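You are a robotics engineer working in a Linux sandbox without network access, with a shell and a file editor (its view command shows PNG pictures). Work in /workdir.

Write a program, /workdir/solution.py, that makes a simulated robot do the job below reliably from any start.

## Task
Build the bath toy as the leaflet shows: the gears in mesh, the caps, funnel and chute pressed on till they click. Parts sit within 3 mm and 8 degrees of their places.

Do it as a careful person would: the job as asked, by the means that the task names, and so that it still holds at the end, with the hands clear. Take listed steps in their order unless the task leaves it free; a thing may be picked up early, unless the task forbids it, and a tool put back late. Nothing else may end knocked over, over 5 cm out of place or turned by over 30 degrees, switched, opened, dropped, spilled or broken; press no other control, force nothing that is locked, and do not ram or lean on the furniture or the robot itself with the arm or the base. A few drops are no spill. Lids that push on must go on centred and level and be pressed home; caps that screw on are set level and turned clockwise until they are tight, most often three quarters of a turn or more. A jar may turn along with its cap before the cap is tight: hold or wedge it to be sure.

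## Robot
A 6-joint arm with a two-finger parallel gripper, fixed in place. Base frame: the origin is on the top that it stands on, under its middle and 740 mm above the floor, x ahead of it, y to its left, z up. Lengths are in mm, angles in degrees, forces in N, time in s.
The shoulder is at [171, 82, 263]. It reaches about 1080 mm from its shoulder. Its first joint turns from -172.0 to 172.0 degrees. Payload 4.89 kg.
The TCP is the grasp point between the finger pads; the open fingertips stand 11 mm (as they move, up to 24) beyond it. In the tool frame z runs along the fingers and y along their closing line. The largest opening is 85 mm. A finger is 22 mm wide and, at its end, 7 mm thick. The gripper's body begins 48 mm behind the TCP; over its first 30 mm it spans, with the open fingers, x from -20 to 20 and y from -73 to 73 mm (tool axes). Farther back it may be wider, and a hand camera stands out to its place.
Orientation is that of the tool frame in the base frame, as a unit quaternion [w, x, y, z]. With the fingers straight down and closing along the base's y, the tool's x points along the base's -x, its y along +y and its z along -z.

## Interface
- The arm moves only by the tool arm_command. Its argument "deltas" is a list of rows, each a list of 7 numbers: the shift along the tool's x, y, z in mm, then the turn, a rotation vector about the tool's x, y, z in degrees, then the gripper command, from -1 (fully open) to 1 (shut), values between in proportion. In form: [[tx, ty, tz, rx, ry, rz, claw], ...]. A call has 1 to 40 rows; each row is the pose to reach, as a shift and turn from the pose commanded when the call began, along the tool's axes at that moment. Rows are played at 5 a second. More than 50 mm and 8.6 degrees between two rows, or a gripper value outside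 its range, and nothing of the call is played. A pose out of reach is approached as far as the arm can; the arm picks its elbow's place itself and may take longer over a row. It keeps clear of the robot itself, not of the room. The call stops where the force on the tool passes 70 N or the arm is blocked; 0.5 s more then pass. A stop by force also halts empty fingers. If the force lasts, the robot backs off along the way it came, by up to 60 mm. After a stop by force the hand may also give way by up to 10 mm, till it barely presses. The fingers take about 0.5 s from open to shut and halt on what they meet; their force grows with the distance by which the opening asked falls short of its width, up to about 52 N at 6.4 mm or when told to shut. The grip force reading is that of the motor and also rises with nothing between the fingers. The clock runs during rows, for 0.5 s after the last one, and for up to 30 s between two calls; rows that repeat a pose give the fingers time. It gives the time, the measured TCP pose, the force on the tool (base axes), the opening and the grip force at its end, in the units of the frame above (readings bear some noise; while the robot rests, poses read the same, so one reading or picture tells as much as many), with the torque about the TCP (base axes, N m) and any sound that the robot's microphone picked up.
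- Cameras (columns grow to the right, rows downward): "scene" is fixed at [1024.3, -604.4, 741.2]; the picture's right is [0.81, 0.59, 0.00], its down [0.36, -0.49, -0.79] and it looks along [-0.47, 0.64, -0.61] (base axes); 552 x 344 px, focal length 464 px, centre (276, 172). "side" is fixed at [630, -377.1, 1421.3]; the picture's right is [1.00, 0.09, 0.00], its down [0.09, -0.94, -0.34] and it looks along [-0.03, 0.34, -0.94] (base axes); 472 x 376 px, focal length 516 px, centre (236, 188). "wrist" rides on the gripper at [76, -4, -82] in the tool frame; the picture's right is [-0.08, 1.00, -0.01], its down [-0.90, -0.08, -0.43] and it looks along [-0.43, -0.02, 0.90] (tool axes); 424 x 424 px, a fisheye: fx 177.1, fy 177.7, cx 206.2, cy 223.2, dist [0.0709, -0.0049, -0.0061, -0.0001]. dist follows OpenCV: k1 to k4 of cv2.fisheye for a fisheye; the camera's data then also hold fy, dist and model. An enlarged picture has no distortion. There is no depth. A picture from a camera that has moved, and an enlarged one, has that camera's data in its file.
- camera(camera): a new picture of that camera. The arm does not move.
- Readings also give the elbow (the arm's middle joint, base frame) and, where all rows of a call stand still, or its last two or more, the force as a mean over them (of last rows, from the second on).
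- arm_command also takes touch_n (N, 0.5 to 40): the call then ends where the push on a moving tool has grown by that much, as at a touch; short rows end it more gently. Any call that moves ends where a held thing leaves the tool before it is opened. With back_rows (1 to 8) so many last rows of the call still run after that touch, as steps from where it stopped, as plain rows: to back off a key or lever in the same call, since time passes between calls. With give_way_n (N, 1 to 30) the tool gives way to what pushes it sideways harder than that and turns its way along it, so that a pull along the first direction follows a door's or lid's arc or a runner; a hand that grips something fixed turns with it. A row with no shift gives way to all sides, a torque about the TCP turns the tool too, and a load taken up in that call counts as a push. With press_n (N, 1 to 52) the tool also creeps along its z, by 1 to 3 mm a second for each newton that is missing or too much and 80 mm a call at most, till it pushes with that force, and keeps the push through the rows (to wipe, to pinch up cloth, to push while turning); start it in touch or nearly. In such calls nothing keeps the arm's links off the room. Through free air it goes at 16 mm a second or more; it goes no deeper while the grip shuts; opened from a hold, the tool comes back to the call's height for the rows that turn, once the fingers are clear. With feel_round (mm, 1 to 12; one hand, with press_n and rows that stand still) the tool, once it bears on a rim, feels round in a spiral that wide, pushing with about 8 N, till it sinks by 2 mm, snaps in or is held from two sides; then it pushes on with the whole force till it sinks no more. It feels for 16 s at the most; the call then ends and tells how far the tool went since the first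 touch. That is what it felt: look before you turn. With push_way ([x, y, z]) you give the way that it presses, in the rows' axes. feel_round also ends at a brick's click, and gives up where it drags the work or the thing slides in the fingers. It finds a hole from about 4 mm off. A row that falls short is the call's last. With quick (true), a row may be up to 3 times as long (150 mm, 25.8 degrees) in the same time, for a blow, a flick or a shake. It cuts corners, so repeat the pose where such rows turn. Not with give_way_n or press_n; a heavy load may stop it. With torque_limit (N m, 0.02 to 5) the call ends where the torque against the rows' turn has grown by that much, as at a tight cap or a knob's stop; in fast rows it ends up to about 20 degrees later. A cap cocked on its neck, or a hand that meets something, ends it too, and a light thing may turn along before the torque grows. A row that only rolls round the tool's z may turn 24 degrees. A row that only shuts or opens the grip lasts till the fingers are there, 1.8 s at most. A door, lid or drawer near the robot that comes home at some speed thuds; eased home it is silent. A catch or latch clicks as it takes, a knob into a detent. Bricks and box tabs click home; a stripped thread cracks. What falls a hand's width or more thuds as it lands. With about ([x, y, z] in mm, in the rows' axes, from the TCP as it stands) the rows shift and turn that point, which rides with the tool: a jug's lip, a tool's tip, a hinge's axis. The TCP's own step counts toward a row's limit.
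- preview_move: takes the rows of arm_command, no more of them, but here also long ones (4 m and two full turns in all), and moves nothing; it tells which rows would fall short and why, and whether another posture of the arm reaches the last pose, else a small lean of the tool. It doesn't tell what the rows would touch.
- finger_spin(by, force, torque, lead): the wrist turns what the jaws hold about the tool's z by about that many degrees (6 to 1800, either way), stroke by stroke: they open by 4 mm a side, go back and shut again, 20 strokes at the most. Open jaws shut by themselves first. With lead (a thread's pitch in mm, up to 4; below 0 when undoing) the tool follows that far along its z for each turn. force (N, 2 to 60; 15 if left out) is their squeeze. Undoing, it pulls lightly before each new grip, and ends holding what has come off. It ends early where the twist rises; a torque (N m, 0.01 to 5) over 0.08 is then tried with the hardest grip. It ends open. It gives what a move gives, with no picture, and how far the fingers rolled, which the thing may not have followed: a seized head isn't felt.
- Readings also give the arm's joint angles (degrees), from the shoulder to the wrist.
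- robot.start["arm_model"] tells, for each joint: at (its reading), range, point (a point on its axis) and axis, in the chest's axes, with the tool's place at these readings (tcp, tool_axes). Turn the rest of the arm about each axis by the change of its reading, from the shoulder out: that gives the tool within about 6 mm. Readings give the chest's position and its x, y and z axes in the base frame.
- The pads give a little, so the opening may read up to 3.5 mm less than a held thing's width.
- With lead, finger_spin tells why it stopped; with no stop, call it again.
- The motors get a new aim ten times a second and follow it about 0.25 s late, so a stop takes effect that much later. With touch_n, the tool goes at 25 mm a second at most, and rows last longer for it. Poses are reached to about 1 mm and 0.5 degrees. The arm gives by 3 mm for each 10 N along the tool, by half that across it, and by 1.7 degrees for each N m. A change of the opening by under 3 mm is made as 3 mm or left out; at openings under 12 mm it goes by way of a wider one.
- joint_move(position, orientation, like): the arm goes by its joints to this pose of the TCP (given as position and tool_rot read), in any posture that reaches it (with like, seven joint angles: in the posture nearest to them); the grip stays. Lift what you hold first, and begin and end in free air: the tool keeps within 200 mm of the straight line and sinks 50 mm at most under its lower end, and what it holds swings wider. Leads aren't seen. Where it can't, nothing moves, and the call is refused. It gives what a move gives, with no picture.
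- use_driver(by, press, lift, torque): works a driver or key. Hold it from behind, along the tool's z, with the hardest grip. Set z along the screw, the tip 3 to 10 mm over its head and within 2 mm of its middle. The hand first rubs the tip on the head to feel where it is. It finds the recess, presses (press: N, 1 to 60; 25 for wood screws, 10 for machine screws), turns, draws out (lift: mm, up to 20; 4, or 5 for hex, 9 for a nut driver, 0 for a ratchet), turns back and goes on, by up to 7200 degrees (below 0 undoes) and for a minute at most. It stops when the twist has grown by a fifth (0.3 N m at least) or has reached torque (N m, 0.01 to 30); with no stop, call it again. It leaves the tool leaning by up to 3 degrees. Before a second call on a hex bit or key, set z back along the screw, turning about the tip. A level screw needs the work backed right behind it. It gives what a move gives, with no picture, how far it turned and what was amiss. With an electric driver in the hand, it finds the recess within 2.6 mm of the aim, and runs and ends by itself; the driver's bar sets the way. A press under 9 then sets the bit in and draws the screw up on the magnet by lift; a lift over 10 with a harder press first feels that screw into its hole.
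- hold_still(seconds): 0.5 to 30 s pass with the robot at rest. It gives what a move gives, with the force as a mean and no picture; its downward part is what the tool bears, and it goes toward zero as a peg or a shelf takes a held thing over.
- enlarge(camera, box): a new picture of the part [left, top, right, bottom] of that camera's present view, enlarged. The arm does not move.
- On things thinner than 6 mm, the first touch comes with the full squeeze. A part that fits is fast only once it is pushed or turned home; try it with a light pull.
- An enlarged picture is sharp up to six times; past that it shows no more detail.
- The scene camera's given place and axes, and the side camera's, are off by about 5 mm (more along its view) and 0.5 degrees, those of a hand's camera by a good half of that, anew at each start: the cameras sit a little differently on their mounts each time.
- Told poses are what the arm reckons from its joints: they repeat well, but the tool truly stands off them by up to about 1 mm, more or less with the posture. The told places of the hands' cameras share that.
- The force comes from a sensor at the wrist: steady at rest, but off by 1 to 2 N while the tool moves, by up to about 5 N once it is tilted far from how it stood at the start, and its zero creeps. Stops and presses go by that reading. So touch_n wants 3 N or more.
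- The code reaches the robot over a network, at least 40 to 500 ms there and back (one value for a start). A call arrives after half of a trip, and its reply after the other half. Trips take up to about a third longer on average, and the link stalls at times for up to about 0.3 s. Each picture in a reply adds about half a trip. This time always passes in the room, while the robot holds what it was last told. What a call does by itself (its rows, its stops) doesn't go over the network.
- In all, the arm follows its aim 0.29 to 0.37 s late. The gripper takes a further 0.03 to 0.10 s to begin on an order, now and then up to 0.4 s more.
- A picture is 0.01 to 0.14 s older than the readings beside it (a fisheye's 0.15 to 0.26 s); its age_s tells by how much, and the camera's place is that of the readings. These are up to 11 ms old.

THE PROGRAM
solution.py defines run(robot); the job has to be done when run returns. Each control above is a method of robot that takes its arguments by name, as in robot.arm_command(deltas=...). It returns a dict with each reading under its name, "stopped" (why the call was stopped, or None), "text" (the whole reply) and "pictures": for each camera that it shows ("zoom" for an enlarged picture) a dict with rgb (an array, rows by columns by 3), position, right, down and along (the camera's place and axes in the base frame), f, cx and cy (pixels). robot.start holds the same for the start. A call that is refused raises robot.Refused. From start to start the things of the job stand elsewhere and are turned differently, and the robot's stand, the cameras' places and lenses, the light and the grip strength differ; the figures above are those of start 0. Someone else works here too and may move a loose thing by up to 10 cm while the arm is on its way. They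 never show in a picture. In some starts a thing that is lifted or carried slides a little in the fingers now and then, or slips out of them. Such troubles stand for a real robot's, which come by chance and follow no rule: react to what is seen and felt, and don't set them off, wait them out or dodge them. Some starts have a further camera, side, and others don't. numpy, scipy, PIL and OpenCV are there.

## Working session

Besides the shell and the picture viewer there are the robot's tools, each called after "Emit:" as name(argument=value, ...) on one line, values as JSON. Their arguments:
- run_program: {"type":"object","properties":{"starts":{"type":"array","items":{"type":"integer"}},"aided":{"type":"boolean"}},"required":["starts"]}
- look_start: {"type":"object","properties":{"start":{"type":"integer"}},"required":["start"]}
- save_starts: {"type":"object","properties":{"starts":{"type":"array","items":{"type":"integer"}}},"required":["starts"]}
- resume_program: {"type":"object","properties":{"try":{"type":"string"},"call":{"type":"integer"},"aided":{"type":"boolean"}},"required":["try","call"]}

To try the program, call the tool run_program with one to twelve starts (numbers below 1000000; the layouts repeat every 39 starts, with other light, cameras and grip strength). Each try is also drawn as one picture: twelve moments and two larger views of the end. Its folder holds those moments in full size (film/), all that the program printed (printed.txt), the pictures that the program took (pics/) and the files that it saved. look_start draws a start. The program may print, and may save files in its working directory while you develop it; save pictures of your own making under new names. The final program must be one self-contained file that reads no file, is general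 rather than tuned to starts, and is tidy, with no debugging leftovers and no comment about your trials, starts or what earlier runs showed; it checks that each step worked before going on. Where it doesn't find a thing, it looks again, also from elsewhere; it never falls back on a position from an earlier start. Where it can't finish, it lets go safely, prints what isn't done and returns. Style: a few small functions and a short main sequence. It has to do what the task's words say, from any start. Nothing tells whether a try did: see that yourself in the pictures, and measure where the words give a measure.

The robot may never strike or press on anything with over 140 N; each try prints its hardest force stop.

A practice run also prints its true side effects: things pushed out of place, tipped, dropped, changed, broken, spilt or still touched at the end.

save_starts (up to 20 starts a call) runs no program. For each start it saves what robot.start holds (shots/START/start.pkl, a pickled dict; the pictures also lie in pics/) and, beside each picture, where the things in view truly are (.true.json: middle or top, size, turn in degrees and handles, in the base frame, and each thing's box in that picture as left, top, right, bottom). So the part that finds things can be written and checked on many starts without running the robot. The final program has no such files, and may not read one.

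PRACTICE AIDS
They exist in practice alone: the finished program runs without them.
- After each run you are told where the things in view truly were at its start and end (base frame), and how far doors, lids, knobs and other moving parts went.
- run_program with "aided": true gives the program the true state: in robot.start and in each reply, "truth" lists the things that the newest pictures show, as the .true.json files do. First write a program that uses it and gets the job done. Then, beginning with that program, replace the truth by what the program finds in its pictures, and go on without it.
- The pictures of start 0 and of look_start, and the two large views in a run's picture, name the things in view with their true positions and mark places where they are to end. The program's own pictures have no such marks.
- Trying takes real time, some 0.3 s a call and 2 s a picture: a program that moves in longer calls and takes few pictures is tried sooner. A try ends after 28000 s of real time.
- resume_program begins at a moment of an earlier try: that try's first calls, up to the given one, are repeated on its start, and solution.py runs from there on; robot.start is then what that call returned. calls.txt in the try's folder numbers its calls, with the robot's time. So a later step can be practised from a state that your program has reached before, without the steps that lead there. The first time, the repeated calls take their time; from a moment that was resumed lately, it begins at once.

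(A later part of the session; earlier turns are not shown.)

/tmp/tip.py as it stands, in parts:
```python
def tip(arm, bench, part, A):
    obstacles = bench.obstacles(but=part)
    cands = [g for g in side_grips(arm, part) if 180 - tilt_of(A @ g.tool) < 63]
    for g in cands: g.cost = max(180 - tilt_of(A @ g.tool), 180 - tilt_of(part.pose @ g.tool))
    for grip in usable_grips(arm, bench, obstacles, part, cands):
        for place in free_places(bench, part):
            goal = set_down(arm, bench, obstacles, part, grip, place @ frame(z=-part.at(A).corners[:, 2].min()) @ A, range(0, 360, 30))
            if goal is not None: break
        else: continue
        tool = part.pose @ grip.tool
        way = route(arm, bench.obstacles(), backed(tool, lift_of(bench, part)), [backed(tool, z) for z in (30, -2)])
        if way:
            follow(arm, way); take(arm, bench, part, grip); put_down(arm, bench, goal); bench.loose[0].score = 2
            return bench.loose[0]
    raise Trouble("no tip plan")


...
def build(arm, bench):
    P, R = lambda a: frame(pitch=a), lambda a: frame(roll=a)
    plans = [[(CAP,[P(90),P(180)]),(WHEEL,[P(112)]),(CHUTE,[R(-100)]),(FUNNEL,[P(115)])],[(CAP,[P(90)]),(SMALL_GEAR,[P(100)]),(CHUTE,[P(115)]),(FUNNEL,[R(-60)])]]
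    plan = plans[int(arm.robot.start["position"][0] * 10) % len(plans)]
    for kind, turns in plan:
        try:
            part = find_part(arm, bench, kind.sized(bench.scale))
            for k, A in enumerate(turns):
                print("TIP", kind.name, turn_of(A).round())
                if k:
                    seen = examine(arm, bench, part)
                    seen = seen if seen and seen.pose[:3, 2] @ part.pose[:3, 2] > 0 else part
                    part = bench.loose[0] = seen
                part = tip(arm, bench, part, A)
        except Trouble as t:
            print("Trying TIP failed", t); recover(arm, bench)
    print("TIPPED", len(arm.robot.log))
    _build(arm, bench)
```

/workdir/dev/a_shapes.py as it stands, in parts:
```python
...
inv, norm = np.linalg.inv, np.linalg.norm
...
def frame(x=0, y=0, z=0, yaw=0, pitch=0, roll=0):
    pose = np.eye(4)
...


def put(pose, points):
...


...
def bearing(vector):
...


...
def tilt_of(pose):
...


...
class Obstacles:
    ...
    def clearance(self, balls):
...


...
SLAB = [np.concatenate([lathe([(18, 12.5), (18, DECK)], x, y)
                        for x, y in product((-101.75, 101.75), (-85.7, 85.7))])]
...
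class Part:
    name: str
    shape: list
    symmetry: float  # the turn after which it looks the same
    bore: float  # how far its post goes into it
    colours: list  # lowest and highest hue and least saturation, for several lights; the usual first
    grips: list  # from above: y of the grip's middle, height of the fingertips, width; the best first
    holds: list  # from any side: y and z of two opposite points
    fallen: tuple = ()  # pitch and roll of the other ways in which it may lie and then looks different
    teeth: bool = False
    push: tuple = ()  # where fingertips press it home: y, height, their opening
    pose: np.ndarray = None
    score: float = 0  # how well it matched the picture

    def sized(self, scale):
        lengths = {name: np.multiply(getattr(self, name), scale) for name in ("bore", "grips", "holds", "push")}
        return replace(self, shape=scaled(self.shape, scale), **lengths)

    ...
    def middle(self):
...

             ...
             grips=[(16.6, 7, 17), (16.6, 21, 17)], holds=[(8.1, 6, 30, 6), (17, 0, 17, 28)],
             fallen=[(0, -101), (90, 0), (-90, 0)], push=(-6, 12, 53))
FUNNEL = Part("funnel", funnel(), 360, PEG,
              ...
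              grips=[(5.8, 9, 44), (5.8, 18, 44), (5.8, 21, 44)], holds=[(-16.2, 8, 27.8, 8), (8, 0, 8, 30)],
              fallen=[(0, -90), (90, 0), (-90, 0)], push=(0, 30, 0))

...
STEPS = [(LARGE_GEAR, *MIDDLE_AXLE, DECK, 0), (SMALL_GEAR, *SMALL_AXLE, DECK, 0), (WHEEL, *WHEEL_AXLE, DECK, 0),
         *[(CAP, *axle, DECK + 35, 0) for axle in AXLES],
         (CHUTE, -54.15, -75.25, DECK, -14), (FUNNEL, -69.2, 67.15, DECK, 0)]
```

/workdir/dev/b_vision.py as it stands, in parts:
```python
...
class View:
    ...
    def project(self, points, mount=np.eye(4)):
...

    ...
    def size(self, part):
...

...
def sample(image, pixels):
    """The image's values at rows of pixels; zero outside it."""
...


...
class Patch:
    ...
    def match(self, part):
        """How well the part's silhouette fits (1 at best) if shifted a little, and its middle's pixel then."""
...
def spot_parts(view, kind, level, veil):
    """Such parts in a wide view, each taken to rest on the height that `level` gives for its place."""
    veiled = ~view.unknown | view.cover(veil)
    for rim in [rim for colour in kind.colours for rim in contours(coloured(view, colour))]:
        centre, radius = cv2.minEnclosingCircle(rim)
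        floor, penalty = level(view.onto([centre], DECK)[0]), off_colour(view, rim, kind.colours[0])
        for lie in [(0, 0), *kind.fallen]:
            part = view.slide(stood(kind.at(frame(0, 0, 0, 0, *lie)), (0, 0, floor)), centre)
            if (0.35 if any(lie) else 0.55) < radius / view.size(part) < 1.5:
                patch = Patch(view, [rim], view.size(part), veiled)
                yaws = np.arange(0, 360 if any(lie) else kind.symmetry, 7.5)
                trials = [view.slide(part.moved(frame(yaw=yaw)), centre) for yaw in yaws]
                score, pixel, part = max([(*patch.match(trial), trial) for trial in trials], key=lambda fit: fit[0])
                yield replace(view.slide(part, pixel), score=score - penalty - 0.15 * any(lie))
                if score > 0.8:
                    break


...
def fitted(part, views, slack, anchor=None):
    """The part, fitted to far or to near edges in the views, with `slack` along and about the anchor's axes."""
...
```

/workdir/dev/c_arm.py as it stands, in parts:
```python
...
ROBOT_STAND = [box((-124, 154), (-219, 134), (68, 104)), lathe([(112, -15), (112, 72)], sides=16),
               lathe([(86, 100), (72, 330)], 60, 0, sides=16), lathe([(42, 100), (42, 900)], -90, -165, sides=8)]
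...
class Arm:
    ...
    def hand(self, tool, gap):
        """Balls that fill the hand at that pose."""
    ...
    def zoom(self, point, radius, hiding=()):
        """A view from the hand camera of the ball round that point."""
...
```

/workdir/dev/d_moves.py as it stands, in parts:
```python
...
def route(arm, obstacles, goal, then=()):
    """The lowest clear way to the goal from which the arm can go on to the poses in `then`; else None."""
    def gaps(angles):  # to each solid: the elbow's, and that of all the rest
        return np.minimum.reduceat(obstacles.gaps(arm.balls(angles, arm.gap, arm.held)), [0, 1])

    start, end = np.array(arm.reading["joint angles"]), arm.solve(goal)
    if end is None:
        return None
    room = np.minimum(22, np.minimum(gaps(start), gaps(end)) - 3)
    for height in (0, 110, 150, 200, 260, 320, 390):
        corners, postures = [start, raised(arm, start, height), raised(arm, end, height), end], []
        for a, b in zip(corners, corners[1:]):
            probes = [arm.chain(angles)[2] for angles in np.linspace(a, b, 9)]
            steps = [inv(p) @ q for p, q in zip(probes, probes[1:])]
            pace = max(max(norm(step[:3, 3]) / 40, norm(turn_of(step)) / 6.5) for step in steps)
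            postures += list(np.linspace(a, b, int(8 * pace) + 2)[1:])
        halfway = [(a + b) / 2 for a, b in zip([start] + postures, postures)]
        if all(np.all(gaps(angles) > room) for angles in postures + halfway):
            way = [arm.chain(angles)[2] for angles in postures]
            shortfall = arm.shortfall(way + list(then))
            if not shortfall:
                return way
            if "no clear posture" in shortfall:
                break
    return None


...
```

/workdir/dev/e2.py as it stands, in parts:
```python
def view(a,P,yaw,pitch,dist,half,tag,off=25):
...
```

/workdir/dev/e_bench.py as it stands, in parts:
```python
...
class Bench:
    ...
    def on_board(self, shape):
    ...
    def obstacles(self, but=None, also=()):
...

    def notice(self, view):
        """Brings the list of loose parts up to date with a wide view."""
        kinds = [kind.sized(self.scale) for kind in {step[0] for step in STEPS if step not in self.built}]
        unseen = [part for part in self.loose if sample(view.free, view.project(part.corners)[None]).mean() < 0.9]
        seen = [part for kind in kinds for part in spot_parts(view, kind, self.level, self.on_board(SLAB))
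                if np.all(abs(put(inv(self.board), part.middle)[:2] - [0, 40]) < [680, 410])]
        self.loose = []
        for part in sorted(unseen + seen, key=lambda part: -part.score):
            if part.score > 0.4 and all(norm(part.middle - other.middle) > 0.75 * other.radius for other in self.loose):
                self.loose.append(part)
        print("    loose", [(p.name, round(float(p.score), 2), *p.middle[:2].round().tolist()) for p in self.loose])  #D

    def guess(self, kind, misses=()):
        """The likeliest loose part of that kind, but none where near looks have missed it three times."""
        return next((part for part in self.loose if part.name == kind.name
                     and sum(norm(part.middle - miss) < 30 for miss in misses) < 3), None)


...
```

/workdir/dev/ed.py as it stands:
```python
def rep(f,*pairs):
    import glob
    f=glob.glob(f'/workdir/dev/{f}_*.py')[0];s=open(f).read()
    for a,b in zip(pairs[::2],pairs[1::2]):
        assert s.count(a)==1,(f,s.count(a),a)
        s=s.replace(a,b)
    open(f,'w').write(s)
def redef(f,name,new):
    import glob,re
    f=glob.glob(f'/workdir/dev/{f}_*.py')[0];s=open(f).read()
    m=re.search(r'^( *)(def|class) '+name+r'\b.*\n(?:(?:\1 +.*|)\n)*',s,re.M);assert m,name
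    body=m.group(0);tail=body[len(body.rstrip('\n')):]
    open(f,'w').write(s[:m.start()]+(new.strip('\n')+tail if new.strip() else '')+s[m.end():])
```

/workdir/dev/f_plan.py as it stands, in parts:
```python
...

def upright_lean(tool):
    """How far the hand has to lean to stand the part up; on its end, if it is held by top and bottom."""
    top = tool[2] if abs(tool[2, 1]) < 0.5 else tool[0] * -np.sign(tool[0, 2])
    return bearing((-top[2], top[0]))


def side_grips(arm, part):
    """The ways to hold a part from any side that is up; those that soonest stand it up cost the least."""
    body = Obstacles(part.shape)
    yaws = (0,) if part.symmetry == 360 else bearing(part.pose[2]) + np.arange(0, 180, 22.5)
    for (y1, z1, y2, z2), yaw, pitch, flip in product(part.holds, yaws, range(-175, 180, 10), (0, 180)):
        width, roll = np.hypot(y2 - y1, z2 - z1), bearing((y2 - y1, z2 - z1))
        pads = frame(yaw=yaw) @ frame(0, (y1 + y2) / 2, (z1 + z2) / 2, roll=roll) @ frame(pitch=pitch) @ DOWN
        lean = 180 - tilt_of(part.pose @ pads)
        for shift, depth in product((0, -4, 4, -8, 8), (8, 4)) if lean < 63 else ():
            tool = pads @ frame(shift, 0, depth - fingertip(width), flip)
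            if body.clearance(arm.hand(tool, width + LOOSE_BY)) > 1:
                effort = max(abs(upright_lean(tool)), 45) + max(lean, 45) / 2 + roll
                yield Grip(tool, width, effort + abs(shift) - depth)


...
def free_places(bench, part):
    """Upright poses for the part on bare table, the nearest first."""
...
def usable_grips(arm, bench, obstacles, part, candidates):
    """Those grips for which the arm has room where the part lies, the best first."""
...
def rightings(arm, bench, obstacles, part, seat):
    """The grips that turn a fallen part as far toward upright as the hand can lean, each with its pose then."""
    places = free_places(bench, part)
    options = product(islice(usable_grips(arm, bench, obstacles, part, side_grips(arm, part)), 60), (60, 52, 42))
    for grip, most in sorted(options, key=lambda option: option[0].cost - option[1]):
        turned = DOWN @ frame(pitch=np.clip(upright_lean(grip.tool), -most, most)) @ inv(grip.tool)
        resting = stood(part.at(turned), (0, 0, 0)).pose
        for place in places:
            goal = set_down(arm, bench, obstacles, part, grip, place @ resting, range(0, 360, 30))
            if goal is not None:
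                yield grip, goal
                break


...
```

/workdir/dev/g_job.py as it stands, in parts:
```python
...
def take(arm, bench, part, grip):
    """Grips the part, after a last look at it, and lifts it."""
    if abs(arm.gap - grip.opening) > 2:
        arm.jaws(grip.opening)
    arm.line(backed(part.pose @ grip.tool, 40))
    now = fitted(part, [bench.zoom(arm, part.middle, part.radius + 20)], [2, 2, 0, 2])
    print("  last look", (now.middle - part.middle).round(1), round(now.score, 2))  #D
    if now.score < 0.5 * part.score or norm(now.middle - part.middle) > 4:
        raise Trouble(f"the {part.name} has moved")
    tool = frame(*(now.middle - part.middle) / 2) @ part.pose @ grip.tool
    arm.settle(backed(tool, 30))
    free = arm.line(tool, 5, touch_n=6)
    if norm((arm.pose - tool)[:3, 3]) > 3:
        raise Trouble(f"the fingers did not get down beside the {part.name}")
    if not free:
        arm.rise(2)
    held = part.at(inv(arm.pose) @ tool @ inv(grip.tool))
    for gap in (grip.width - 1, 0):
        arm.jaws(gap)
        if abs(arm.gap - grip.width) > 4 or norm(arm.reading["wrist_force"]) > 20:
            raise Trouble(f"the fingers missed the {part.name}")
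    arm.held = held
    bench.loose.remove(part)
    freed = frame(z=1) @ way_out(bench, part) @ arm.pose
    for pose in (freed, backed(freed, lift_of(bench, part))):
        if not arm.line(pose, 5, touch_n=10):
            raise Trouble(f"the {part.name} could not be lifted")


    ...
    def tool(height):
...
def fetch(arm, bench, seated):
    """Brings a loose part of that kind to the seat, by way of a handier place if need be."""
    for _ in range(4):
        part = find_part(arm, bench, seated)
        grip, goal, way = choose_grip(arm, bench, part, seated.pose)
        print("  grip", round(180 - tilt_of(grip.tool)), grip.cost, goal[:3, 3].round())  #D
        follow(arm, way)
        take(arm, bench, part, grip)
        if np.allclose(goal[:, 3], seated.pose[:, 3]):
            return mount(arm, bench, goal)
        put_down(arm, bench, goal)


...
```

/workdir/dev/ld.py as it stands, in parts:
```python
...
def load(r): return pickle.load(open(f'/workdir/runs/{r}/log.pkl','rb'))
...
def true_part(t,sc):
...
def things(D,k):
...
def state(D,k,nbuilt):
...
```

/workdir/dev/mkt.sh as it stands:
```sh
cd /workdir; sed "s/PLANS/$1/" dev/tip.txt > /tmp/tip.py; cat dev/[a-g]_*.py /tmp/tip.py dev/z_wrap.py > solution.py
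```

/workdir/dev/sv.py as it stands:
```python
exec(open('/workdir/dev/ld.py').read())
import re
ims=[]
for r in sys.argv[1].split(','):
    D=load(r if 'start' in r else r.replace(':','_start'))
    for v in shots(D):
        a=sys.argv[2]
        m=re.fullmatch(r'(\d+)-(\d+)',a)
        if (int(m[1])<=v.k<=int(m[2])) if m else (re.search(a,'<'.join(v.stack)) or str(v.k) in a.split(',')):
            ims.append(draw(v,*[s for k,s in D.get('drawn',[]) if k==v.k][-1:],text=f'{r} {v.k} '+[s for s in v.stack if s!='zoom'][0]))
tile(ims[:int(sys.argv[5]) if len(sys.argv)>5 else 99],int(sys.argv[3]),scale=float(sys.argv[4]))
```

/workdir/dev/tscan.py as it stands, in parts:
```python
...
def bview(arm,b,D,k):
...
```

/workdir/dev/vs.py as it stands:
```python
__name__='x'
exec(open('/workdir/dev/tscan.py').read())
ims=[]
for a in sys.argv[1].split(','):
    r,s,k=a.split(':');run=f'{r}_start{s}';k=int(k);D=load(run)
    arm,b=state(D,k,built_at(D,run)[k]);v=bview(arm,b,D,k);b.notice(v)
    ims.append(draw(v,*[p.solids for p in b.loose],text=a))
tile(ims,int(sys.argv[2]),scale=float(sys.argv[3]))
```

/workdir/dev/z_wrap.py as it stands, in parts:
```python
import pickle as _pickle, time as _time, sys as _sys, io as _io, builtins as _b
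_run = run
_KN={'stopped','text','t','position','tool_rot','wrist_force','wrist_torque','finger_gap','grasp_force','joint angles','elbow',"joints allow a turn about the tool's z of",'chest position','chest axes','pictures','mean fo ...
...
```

```bash
cd /workdir && cat > /tmp/p6.py <<'E'
exec(open('/workdir/dev/ed.py').read())
rep('b','0.15 * any(lie)','0.25 * any(lie)')
redef('e','notice','''
    def notice(self, view):
        """Brings the list of loose parts up to date with a wide view."""
        def same(part, other):
            apart = view.project(part.middle) - view.project(other.middle)
            return min(norm(part.middle - other.middle) / other.radius, norm(apart) / view.size(other)) < 0.75

        kinds = [kind.sized(self.scale) for kind in {step[0] for step in STEPS if step not in self.built}]
        unseen = [part for part in self.loose if sample(view.free, view.project(part.corners)[None]).mean() < 0.9]
        seen = [part for kind in kinds for part in spot_parts(view, kind, self.level, self.on_board(SLAB))
                if np.all(abs(put(inv(self.board), part.middle)[:2] - [0, 40]) < [680, 410])]
        self.loose = []
        for part in sorted(unseen + seen, key=lambda part: -part.score):
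            if part.score > 0.4 and not any(same(part, other) for other in self.loose):
                self.loose.append(part)
        print("    loose", [(p.name, round(float(p.score), 2), *p.middle[:2].round().tolist()) for p in self.loose])  #D
''')
E
python3 /tmp/p6.py; OMP_NUM_THREADS=1 python3 dev/tscan.py 019 | cut -c1-250 | grep funnel; sed -i 's/cands = \[g for g in side_grips(arm, part) if/cands = [g for g in [*side_grips(arm, part), *grips(part, range(-60, 61, 6))] if/' dev/tip.txt;  sed -i 's/^            part = find_part(arm, bench, kind.sized/            for p in bench.loose: p.score = 0.41 if abs(norm(p.middle[:2]) - 580) > 170 else p.score\n            bench.loose.sort(key=lambda p: -p.score)\n&/' dev/tip.txt; sh dev/mkt.sh '[[(CAP,[P(90),P(180)]),(WHEEL,[P(100)]),(CHUTE,[R(-75)]),(FUNNEL,[P(112)])],[(CAP,[P(90)]),(CHUTE,[P(112)]),(FUNNEL,[P(90),R(-90)])]]'
```

```text
019_start10 n=22 miss [] 0 false [(67, 'funnel', 0.6, 484, 20), (194, 'funnel', 0.55, 490, 18)] 2
```

Emit:
run_program(starts=[15,17], aided=true)

```text
start 15: the program ran to its end; ended at 1613 s after 1044 calls; force stops 0; side effects: none; picture: runs/022_start15/film.png
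truly, at the start (base frame, mm): paddle wheel middle [172.0, 372.0, 9.0], turned 121.0 degrees; large gear middle [82.0, 169.0, 9.0], turned 75.0 degrees; small gear middle [84.0, 942.0, 9.0], turned 63.0 degrees; hub cap middle [34.0, 327.0, 0.0], turned -45.0 degrees; hub cap middle [32.0, 745.0, 0.0], turned -121.0 degrees; hub cap middle [-87.0, 607.0, 0.0], turned -6.0 degrees; toy funnel middle [37.0, 851.0, 7.0], turned 31.0 degrees; water chute middle [-40.0, 485.0, 6.0], turned 107.0 degrees; leaflet middle [-254.0, 482.0, 123.0], turned 90.0 degrees
truly, at the end (base frame, mm): paddle wheel middle [80.0, 521.0, 27.0], turned 140.0 degrees; large gear middle [91.0, 572.0, 27.0], turned 75.0 degrees; small gear middle [46.0, 606.0, 27.0], turned 66.0 degrees; hub cap middle [46.0, 605.0, 53.0], turned -50.0 degrees; hub cap middle [91.0, 572.0, 53.0], turned -129.0 degrees; hub cap middle [80.0, 521.0, 53.0], turned -28.0 degrees; toy funnel middle [-53.0, 822.0, 14.0], turned -119.0 degrees; water chute middle [147.0, 525.0, 24.0], turned 96.0 degrees; leaflet middle [-254.0, 482.0, 123.0], turned 90.0 degrees

Trying TIP failed the funnel has moved
Trying again: stopped in row 17: the held thing left the tool; the commanded pose is now the measured one
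Trying again: the funnel is not on its seat
Trying again: the funnel has moved
Trying again: the funnel has moved
Trying again: the funnel has moved
Trying again: the funnel has moved
Trying again: the funnel has moved
Trying again: the funnel has moved
Not done: funnel (the funnel could not be fitted). cpu 149

start 17: the program ran to its end; ended at 1736 s after 1038 calls; force stops 0; side effects: none; picture: runs/022_start17/film.png
truly, at the start (base frame, mm): paddle wheel middle [828.0, -307.0, 13.0], turned -165.0 degrees; large gear middle [307.0, 141.0, 13.0], turned -101.0 degrees; small gear middle [667.0, -340.0, 13.0], turned -2.0 degrees; hub cap middle [419.0, 66.0, 4.0], turned 160.0 degrees; hub cap middle [527.0, -412.0, 4.0], turned 176.0 degrees; hub cap middle [600.0, -418.0, 4.0], turned -131.0 degrees; toy funnel middle [520.0, 9.0, 11.0], turned 22.0 degrees; water chute middle [247.0, -207.0, 10.0], turned -74.0 degrees
truly, at the end (base frame, mm): paddle wheel middle [531.0, -178.0, 30.0], turned -150.0 degrees; large gear middle [551.0, -225.0, 30.0], turned -136.0 degrees; small gear middle [607.0, -226.0, 30.0], turned 8.0 degrees; hub cap middle [531.0, -178.0, 56.0], turned 130.0 degrees; hub cap middle [607.0, -226.0, 56.0], turned -169.0 degrees; hub cap middle [551.0, -226.0, 56.0], turned -117.0 degrees; toy funnel middle [567.0, -118.0, 28.0], turned -49.0 degrees; water chute middle [479.0, -220.0, 27.0], turned -49.0 degrees; leaflet middle [770.0, 15.0, 136.0], turned -51.0 degrees
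Trying TIP failed no tip plan
Trying TIP failed no tip plan
Trying TIP failed the funnel could not be lifted
Trying again: the large gear has slipped out
Trying again: the large gear has moved
Trying again: the funnel is not on its seat
Trying again: the funnel is not on its seat
The bath toy is built. cpu 129
```

```bash
cd /workdir && cat > dev/tt.py <<'E'
"""condensed trace with the true tilt at each find"""
import sys,pickle,re,numpy as np
run=sys.argv[1].replace(':','_start');D=pickle.load(open(f'/workdir/runs/{run}/log.pkl','rb'));k=1;on=len(sys.argv)<3
for l in open(f'/workdir/runs/{run}/trace.txt'):
    m=re.match(r' +#(\d+)',l)
    if m: k=int(m[1]);continue
    if not on and re.search(sys.argv[2],l): on=True
    if not on: continue
    l=re.sub(r' +',' ',l.strip())
    if l.startswith('found'):
        t=D['log'][k-1]['r'].get('truth');t=t['things'] if isinstance(t,dict) else t
        p=np.array(re.search(r'\[(.*)\]',l)[1].split(),float)
        print(f'\n#{k}',l[6:],end=' ')
        if t: t=min(t,key=lambda t:np.linalg.norm(t['centre']-p));print('TRUE',t['tilt'],end=' ')
    elif l.startswith('grip'): print('g'+l.split()[1],end=' ')
    elif l.startswith(('last look','lower','inspect')): print(l.split()[0][:3]+l.split()[1 if l[1]=='o' else -1],end=' ')
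    elif l.startswith(('Trying','TIP','Not')): print('|',l.replace('Trying again: the ','')[:50],end=' ')
print()
E
python3 dev/tt.py 022:15; python3 dev/tt.py 022:17
```

```text
#79 cap [-8.700e+01 6.063e+02 -3.000e-01] tilt 0 score 1.0 TRUE 0 | TIP cap [ 0. 90. 0.] | Trying TIP failed no tip plan 
#102 chute [-37.3 483.2 6.1] tilt 0 score 0.82 TRUE 0 | TIP chute [ 0. 112. 0.] | Trying TIP failed no tip plan 
#125 funnel [ 36.9 850.2 6.6] tilt 0 score 0.87 TRUE 0 | TIP funnel [ 0. 90. 0.] las0.96 low2.4 | TIP funnel [-90. 0. 0.] 
#154 funnel [ 4.7 791.3 52.3] tilt 75 score 0.16 TRUE 180 las0.11 | Trying TIP failed the funnel has moved | TIPPED 171 
#252 large gear [ 82.7 168.8 9.5] tilt 0 score 0.9 TRUE 0 g36 las0.92 low1.3 
#283 large gear [311.3 267.7 9.2] tilt 0 score 0.81 TRUE 0 g0 las0.72 low0.8 ins0.94 
#324 small gear [ 84. 941.6 9.2] tilt 0 score 0.83 TRUE 0 g12 las0.7 low1.8 
#355 small gear [141.9 773.4 8.9] tilt 0 score 0.81 TRUE 0 g0 las0.89 low0.9 ins0.71 
#396 paddle wheel [172.6 371.9 9.4] tilt 0 score 0.99 TRUE 0 g0 las0.99 low1.1 ins0.97 
#434 cap [ 3.280e+01 7.447e+02 -4.000e-01] tilt 0 score 1.0 TRUE 0 g0 las0.94 low6.9 ins0.99 
#476 cap [ 34.5 327.1 -0.5] tilt 0 score 1.0 TRUE 0 g0 las1.0 low1.0 ins1.0 
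#518 cap [-8.700e+01 6.062e+02 -5.000e-01] tilt 0 score 1.0 TRUE 0 g0 las1.0 low0.8 ins1.0 
#559 chute [-37.6 483.5 5.5] tilt 0 score 0.9 TRUE 0 g0 las0.94 low8.9 ins0.95 
#613 funnel [ 17.1 805.3 6.8] tilt 180 score 0.79 TRUE 180 g135 las0.99 | Trying again: stopped in row 17: the held thing le ins0.31 ins0.13 
#663 funnel [-198.6 742.2 13.3] tilt 90 score 0.9 TRUE 90 g90 las0.81 low-0.6 
#696 funnel [-141. 811.5 13.7] tilt 90 score 0.96 TRUE 90 g90 las0.98 low0.9 
#729 funnel [-90.8 860.9 13.4] tilt 90 score 0.92 TRUE 90 g90 las0.98 low-0.7 
#763 funnel [-176.7 776.9 8.4] tilt 0 score 0.09 TRUE 90 
#775 funnel [-203.5 739.3 13.2] tilt 90 score 0.86 TRUE 90 g90 las1.0 low1.2 ins0.26 ins0.29 | funnel is not on its seat ins0.31 ins0.1 
#835 funnel [-52.9 822.2 13.3] tilt 90 score 0.95 TRUE 90 g90 las0.0 | funnel has moved ins0.32 ins0.13 
#873 funnel [-52.9 822.3 13.1] tilt 90 score 0.95 TRUE 90 g90 las0.0 | funnel has moved ins0.32 ins0.12 
#911 funnel [-52.9 822. 13.5] tilt 90 score 0.95 TRUE 90 g90 las0.0 | funnel has moved ins0.32 ins0.11 
#949 funnel [-52.7 822.3 13. ] tilt 90 score 0.95 TRUE 90 g90 las0.0 | funnel has moved ins0.31 ins0.11 
#987 funnel [-52.9 822.1 13.1] tilt 90 score 0.94 TRUE 90 g90 las0.0 | funnel has moved ins0.32 ins0.14 
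#1025 funnel [-52.9 822.1 13.1] tilt 90 score 0.95 TRUE 90 g90 las0.0 | funnel has moved | Not done: funnel (the funnel could not be fitted). 

#79 cap [418.8 65.9 3.2] tilt 0 score 0.95 TRUE 0 | TIP cap [ 0. 90. 0.] | Trying TIP failed no tip plan 
#102 paddle wheel [ 828.7 -307.1 12.4] tilt 0 score 0.91 TRUE 0 | TIP paddle wheel [ 0. 100. 0.] las1.0 low0.2 
#137 chute [ 244.6 -205.4 10. ] tilt 0 score 0.82 TRUE 0 | TIP chute [-75. 0. 0.] | Trying TIP failed no tip plan 
#160 funnel [520.1 9.1 10.3] tilt 0 score 0.87 TRUE 0 | TIP funnel [ 0. 112. 0.] las0.96 | Trying TIP failed the funnel could not be lifted | TIPPED 186 
#198 large gear [306.9 140.5 13.3] tilt 0 score 0.84 TRUE 0 g12 las0.88 low25.2 | large gear has slipped out ins0.07 ins0.07 
#244 large gear [387.7 161.6 13.1] tilt 0 score 0.84 TRUE 0 g0 las0.0 | large gear has moved ins0.08 ins0.06 
#281 large gear [313.7 193.8 12.6] tilt 0 score 0.83 TRUE 0 g0 las0.92 low0.1 ins0.92 
#321 small gear [ 667. -339.7 12.8] tilt 0 score 0.74 TRUE 0 g0 las0.78 low1.0 ins0.85 
#360 paddle wheel [ 520.3 -552.7 12.4] tilt 0 score 0.98 TRUE 0 g0 las0.95 low7.6 low7.3 low7.4 low0.3 ins0.96 
#407 cap [ 600.1 -417.7 2.8] tilt 0 score 0.96 TRUE 0 g0 las1.0 low0.9 ins0.97 
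#449 cap [ 527. -411.5 3.1] tilt 0 score 0.96 TRUE 0 g0 las1.0 low1.1 ins1.0 
#491 cap [418.6 65.9 3.6] tilt 0 score 0.95 TRUE 0 g0 las1.0 low9.1 low2.5 ins1.0 
#536 chute [ 244.6 -205.5 10.5] tilt 0 score 0.81 TRUE 0 g12 las0.92 low1.9 
#566 chute [ 307.9 -285.1 9.3] tilt 0 score 0.94 TRUE 0 g0 las0.92 low1.5 ins0.9 
#620 funnel [428.7 -55.6 16.7] tilt 90 score 0.92 TRUE 90 g90 las0.88 low0.8 
#653 funnel [405.3 7.8 17. ] tilt 91 score 0.95 TRUE 90 g90 las0.88 low0.3 
#686 funnel [367.8 -18.4 16.6] tilt 89 score 0.85 TRUE 90 g90 las0.8 low0.8 
#719 funnel [400. 10.1 16.3] tilt 91 score 0.95 TRUE 90 g90 las0.99 low-0.3 ins0.12 ins0.33 | funnel is not on its seat ins0.31 ins0.27 
#779 funnel [362.5 -35.3 16.9] tilt 90 score 0.92 TRUE 90 g90 las0.85 low0.7 
#814 funnel [414.6 11.3 17.3] tilt 91 score 0.93 TRUE 90 g90 las1.0 low0.6 
#849 funnel [350.1 -2.2 17. ] tilt 90 score 0.9 TRUE 90 g90 las0.82 low0.2 
#882 funnel [376.1 62.2 17.5] tilt 91 score 0.94 TRUE 90 g90 las0.92 low0.5 ins0.2 ins0.27 | funnel is not on its seat ins0.1 ins0.25 
#944 funnel [388.2 169.1 17.1] tilt 91 score 0.95 TRUE 90 g90 las0.66 low3.1 
#976 funnel [377.9 91.9 16.9] tilt 91 score 0.95 TRUE 90 g90 las0.82 low0.6 
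#1008 funnel [429.5 -5.3 9.9] tilt 0 score 0.83 TRUE 0 g0 las0.94 low2.0 ins0.89 
```

```bash
cd /workdir && cat > /tmp/p7.py <<'E'
exec(open('/workdir/dev/ed.py').read())
rep('a','''    fallen: tuple = ()  # pitch and roll of the other ways in which it may lie and then looks different
''','''    fallen: tuple = ()  # its pitch and roll when it lies on its side, then when it stands on either end
''','[(0, -101), (90, 0), (-90, 0)]','[(0, -101), (87, -90), (-87, -90)]','[(0, -90), (90, 0), (-90, 0)]','[(0, -90), (62, -90), (-62, -90)]')
redef('f','upright_lean','''
def upright_lean(part, tool):
    """How far the hand has to lean to stand the part up; on an end, if it is held by its top and bottom."""
    lies = [(0, 0)] if abs(tool[2, 1]) < 0.5 else part.fallen[1:]
    ups = [(frame(0, 0, 0, 0, *lie) @ tool)[2] for lie in lies]
    return min([bearing((-up[2], up[0])) for up in ups], key=abs)
''')
rep('f','abs(upright_lean(tool))','abs(upright_lean(part, tool))','upright_lean(grip.tool)','upright_lean(part, grip.tool)')
rep('g','''    now = fitted(part, [bench.zoom(arm, part.middle, part.radius + 20)], [2, 2, 0, 2])
''','''    now = fitted(part, [arm.zoom(part.middle, part.radius + 20, ROBOT_STAND[:1])], [2, 2, 0, 2])
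''','''    for _ in range(4):
        part = find_part''','''    for _ in range(6):
        part = find_part''')
rep('d','''            postures += list(np.linspace(a, b, int(8 * pace) + 2)[1:])
''','''            postures += list(np.linspace(a, b, int((16 if arm.held else 8) * pace) + 2)[1:])
''')
E
python3 /tmp/p7.py; grep -m3 -n "pic zoom<take" <(sed -n '/#835 /,$p' runs/022_start15/trace.txt); cat > /tmp/v6.py <<'E'
exec(open('/workdir/dev/ld.py').read())
D=load('022_start17')
arm,b=state(D,79,0)
T=[true_part(t,b.scale) for t in things(D,1) if t['name']!='leaflet'];b.loose=T
p,A=T[3],frame(pitch=90)
O=b.obstacles(but=p);G=list(side_grips(arm,p));C=[g for g in G if 180 - tilt_of(A @ g.tool) < 63]
U=list(usable_grips(arm,b,O,p,C));pl=free_places(b,p)[0]@frame(z=12)@A
print([(round(180-tilt_of(g.tool)),round(180-tilt_of(A@g.tool)),round(float(O.clearance(arm.hand(pl@g.tool,31))),1)) for g in U])
E
python3 /tmp/v6.py; k=$(grep -m1 "pic zoom<take" <(sed -n '/#835 /,$p' runs/022_start15/trace.txt) | tr -dc 0-9); python3 dev/vs.py 022:15:$k,022:15:613,022:17:976 3 0.7 >/dev/null
```

```text
10:    #842 pic zoom<take
44:    #880 pic zoom<take
78:    #918 pic zoom<take
[(35, 58, -21.5), (35, 55, -20.3), (35, 58, -18.0), (35, 58, -24.5), (35, 55, -23.6), (35, 58, -21.1), (35, 58, -27.5), (45, 49, -8.8), (35, 55, -26.9), (45, 49, -11.5), (35, 58, -24.1), (45, 60, -14.3), (35, 58, -29.6), (45, 60, -12.3), (45, 60, -16.3), (45, 60, -14.3), (35, 55, -29.1), (45, 60, -12.3), (45, 60, -16.3), (35, 58, -26.2), (35, 58, -19.1), (55, 55, -14.7), (55, 55, -12.4), (55, 55, -10.7)]
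```

View /tmp/m.png

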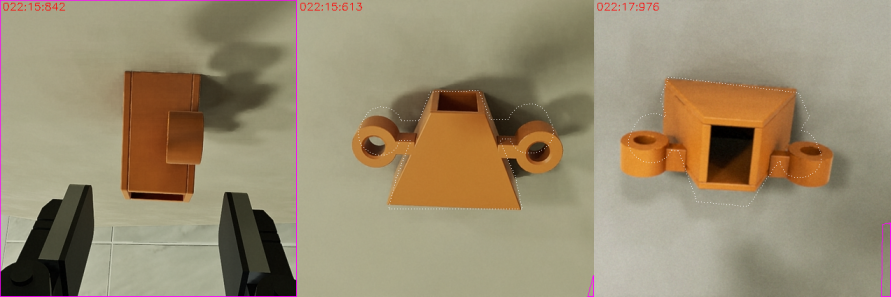

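```bash
cd /workdir && cat > /tmp/p8.py <<'E'
exec(open('/workdir/dev/ed.py').read())
redef('b','cover','''
    def before_lens(self, solid):
        """The solid without what lies behind the lens."""
        depth = put(inv(self.pose), solid)[:, 2] - 5
        cuts = [solid[i] + (solid[k] - solid[i]) * depth[i] / (depth[i] - depth[k])
                for i, k in product(np.flatnonzero(depth > 0), np.flatnonzero(depth <= 0))]
        return np.r_[solid[depth > 0], np.reshape(cuts, (-1, 3))]

    def cover(self, shape):
        mask = np.zeros(self.hue.shape, np.uint8)
        for solid in filter(len, map(self.before_lens, shape)):
            cv2.fillConvexPoly(mask, cv2.convexHull(self.project(solid).round().astype(np.int32)), 1)
        return mask > 0
''')
E
python3 /tmp/p8.py; python3 - <<'E'
__name__='x'
exec(open('/workdir/dev/tscan.py').read())
D=load('022_start15');arm,b=state(D,842,7);print(bview(arm,b,D,842).free.mean())
E
sh dev/mkt.sh '[[(CAP,[P(72),P(155)]),(WHEEL,[P(60),P(115)][1:]),(CHUTE,[frame(0,0,0,0,80,-90),R(-101)]),(FUNNEL,[P(95)])],[(CAP,[P(72)]),(CHUTE,[P(100)]),(FUNNEL,[frame(0,0,0,0,80,-90)])]]'
```

```text
0.7831468049127803
```

Emit:
run_program(starts=[18,20,23], aided=true)

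```text
start 18: the program ran to its end; ended at 908 s after 601 calls; force stops 0; side effects: none; picture: runs/023_start18/film.png
truly, at the start (base frame, mm): paddle wheel middle [888.0, -426.0, 8.0], turned 53.0 degrees; large gear middle [725.0, -218.0, 8.0], turned 92.0 degrees; small gear middle [408.0, -210.0, 8.0], turned 64.0 degrees; hub cap middle [827.0, -282.0, -1.0], turned -80.0 degrees; hub cap middle [590.0, -132.0, -1.0], turned -73.0 degrees; hub cap middle [459.0, -397.0, -1.0], turned 136.0 degrees; toy funnel middle [721.0, -356.0, 6.0], turned 68.0 degrees; water chute middle [378.0, -135.0, 5.0], turned -26.0 degrees
truly, at the end (base frame, mm): paddle wheel middle [582.0, -246.0, 24.0], turned 44.0 degrees; large gear middle [536.0, -230.0, 24.0], turned 90.0 degrees; small gear middle [500.0, -268.0, 24.0], turned 64.0 degrees; hub cap middle [582.0, -246.0, 48.0], turned -86.0 degrees; hub cap middle [500.0, -268.0, 48.0], turned -91.0 degrees; hub cap middle [536.0, -229.0, 48.0], turned 151.0 degrees; toy funnel middle [601.0, -309.0, 23.0], turned 179.0 degrees; water chute middle [586.0, -183.0, 22.0], turned 179.0 degrees; leaflet middle [452.0, -595.0, 118.0], turned 180.0 degrees
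Trying TIP failed no tip plan
Trying TIP failed the fingers missed the paddle wheel
Trying TIP failed no tip plan
The bath toy is built. cpu 40

start 20: the program ran to its end; ended at 946 s after 610 calls; force stops 0; side effects: none; picture: runs/023_start20/film.png
truly, at the start (base frame, mm): paddle wheel middle [499.0, -416.0, 14.0], turned -53.0 degrees; large gear middle [201.0, -320.0, 14.0], turned 122.0 degrees; small gear middle [94.0, -286.0, 14.0], turned -5.0 degrees; hub cap middle [433.0, -494.0, 5.0], turned -161.0 degrees; hub cap middle [102.0, -395.0, 5.0], turned 19.0 degrees; hub cap middle [-37.0, -312.0, 5.0], turned -132.0 degrees; toy funnel middle [552.0, -601.0, 12.0], turned 136.0 degrees; water chute middle [422.0, -728.0, 11.0], turned -135.0 degrees; leaflet middle [163.0, -656.0, 121.0], turned 142.0 degrees
truly, at the end (base frame, mm): paddle wheel middle [342.0, -448.0, 33.0], turned -95.0 degrees; large gear middle [307.0, -407.0, 33.0], turned 126.0 degrees; small gear middle [251.0, -423.0, 33.0], turned -2.0 degrees; hub cap middle [307.0, -407.0, 59.0], turned -164.0 degrees; hub cap middle [251.0, -422.0, 59.0], turned 35.0 degrees; hub cap middle [341.0, -448.0, 59.0], turned -100.0 degrees; toy funnel middle [323.0, -519.0, 31.0], turned 148.0 degrees; water chute middle [380.0, -391.0, 30.0], turned 147.0 degrees; leaflet middle [163.0, -656.0, 121.0], turned 142.0 degrees
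Trying TIP failed the cap has moved
Trying TIP failed no tip plan
Trying again: the paddle wheel has moved
The bath toy is built. cpu 41

start 23: the program ran to its end; ended at 1430 s after 955 calls; force stops 0; side effects: none; picture: runs/023_start23/film.png
truly, at the start (base frame, mm): paddle wheel middle [518.0, -203.0, 8.0], turned 18.0 degrees; large gear middle [709.0, -382.0, 8.0], turned 13.0 degrees; small gear middle [350.0, -384.0, 8.0], turned -27.0 degrees; hub cap middle [672.0, -480.0, -1.0], turned -103.0 degrees; hub cap middle [514.0, -551.0, -1.0], turned -175.0 degrees; hub cap middle [442.0, -568.0, -1.0], turned 125.0 degrees; toy funnel middle [827.0, -333.0, 6.0], turned 68.0 degrees; water chute middle [756.0, -657.0, 5.0], turned -125.0 degrees; leaflet middle [429.0, -720.0, 114.0], turned 157.0 degrees
truly, at the end (base frame, mm): 
t
Trying again: the cap does not go over its post
Trying again: the cap does not go over its post
Trying again: the cap does not go over its post
Trying again: the cap does not go over its post
Trying again: the cap does not go over its post
Trying again: the cap does not go over its post
Trying again: the cap does not go over its post
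Trying again: the cap does not go over its post
Not done: cap, cap, chute, funnel (the cap could not be fitted). cpu 50
```

```bash
cd /workdir && sed -i 's/^_run = run/np.set_printoptions(suppress=True)\n_run = run/' dev/z_wrap.py; python3 dev/tt.py 023:18 | grep -v 'TRUE 0 g0'; python3 dev/tt.py 023:20| grep -v 'TRUE 0 g0 las0.[5-9]'; python3 dev/tt.py 023:23 | head -16;  python3 dev/sv.py 023:23 examine 6 0.4 30
```

```text
#80 cap [ 590.9 -133. -1.7] tilt 0 score 0.82 TRUE 0 | TIP cap [ 0. 72. 0.] | Trying TIP failed no tip plan 
#103 paddle wheel [ 888.2 -426.5 7.6] tilt 0 score 0.99 TRUE 0 | TIP paddle wheel [ 0. 115. 0.] las0.76 | Trying TIP failed the fingers missed the paddle wh 
#138 chute [ 375.6 -137. 5.3] tilt 0 score 0.89 TRUE 0 | TIP chute [-74. 62. 62.] | Trying TIP failed no tip plan 
#161 funnel [ 721. -357.4 5.2] tilt 0 score 0.81 TRUE 0 | TIP funnel [ 0. 95. 0.] las0.82 low2.1 | TIPPED 183 
#537 funnel [736.5 -58. 25.3] tilt 90 score 0.89 TRUE 90 g48 las0.99 low1.4 

#80 cap [ 433. -493.1 4.5] tilt 0 score 0.98 TRUE 0 | TIP cap [ 0. 72. 0.] las0.34 | Trying TIP failed the cap has moved 
#109 chute [ 422.6 -724.7 10.5] tilt 0 score 0.91 TRUE 0 | TIP chute [ 0. 100. 0.] las0.93 low1.1 
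#143 funnel [ 551.8 -600.1 11.8] tilt 0 score 0.87 TRUE 0 | TIP funnel [-74. 62. 62.] | Trying TIP failed no tip plan | TIPPED 154 
#204 small gear [ 94. -286.3 13.4] tilt 0 score 0.87 TRUE 0 g12 las0.66 low0.2 
#277 paddle wheel [ 499.1 -416. 14.5] tilt 0 score 0.96 TRUE 0 g0 las0.06 | paddle wheel has moved ins0.11 ins0.06 
#443 cap [ -36.8 -311.9 4.2] tilt 0 score 1.0 TRUE 0 g36 las1.0 low-0.1 

#78 cap [ 4.429e+02 -5.670e+02 -2.000e-01] tilt 0 score 1.0 TRUE 0 | TIP cap [ 0. 72. 0.] las1.0 low-0.5 | TIP cap [ 0. 155. 0.] 
#107 cap [ 280.6 -467.4 4.4] tilt 87 score 0.91 TRUE 84 las0.87 low0.1 
#140 paddle wheel [ 517.9 -202.9 9.6] tilt 0 score 1.0 TRUE 0 | TIP paddle wheel [ 0. 115. 0.] las0.68 | Trying TIP failed the fingers missed the paddle wh 
#173 chute [ 755.6 -653.4 5.1] tilt 0 score 0.86 TRUE 0 | TIP chute [-74. 62. 62.] las0.96 low-0.4 | TIP chute [-101. -0. -0.] 
#205 chute [ 226.4 -372.3 40.4] tilt 90 score 0.84 TRUE 90 las0.9 low-0.4 
#240 funnel [ 827.4 -332.6 7.3] tilt 0 score 0.94 TRUE 0 | TIP funnel [ 0. 95. 0.] las0.83 low0.5 | TIPPED 261 
#274 large gear [ 709.2 -381.4 9.5] tilt 0 score 0.93 TRUE 0 g0 las0.91 low1.5 ins0.92 
#315 small gear [ 350.1 -383.1 9.6] tilt 0 score 0.72 TRUE 0 g0 las0.88 low1.4 ins0.75 
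#357 paddle wheel [ 529.7 -198.7 9.6] tilt 0 score 0.99 TRUE 0 g0 las0.97 low1.2 ins0.9 
#396 cap [ 279.2 -464.6 3.1] tilt 0 score 1.0 TRUE 180 g0 las1.0 low12.9 low13.1 | cap does not go over its post low3.9 ins0.46 ins0.32 
#453 cap [ 514.7 -550.2 -0. ] tilt 0 score 1.0 TRUE 0 g0 las0.99 low7.3 low2.0 ins1.0 
#500 cap [ 533.4 -198. 3.2] tilt 0 score 0.99 TRUE 180 g0 las1.0 low12.9 low12.7 | cap does not go over its post low3.5 ins0.48 ins0.3 
#558 cap [ 280.3 -429. 3.1] tilt 0 score 0.99 g0 las1.0 low13.1 low13.1 | cap does not go over its post low3.5 ins0.46 ins0.29 
#617 cap [ 304.5 -312.2 3.1] tilt 0 score 0.99 TRUE 180 g0 las1.0 low13.0 low13.0 | cap does not go over its post low3.9 ins0.44 ins0.34 
#677 cap [ 304.3 -313.1 3.1] tilt 0 score 1.0 g0 las1.0 low13.3 low13.1 | cap does not go over its post low4.2 ins0.43 ins0.33 
```

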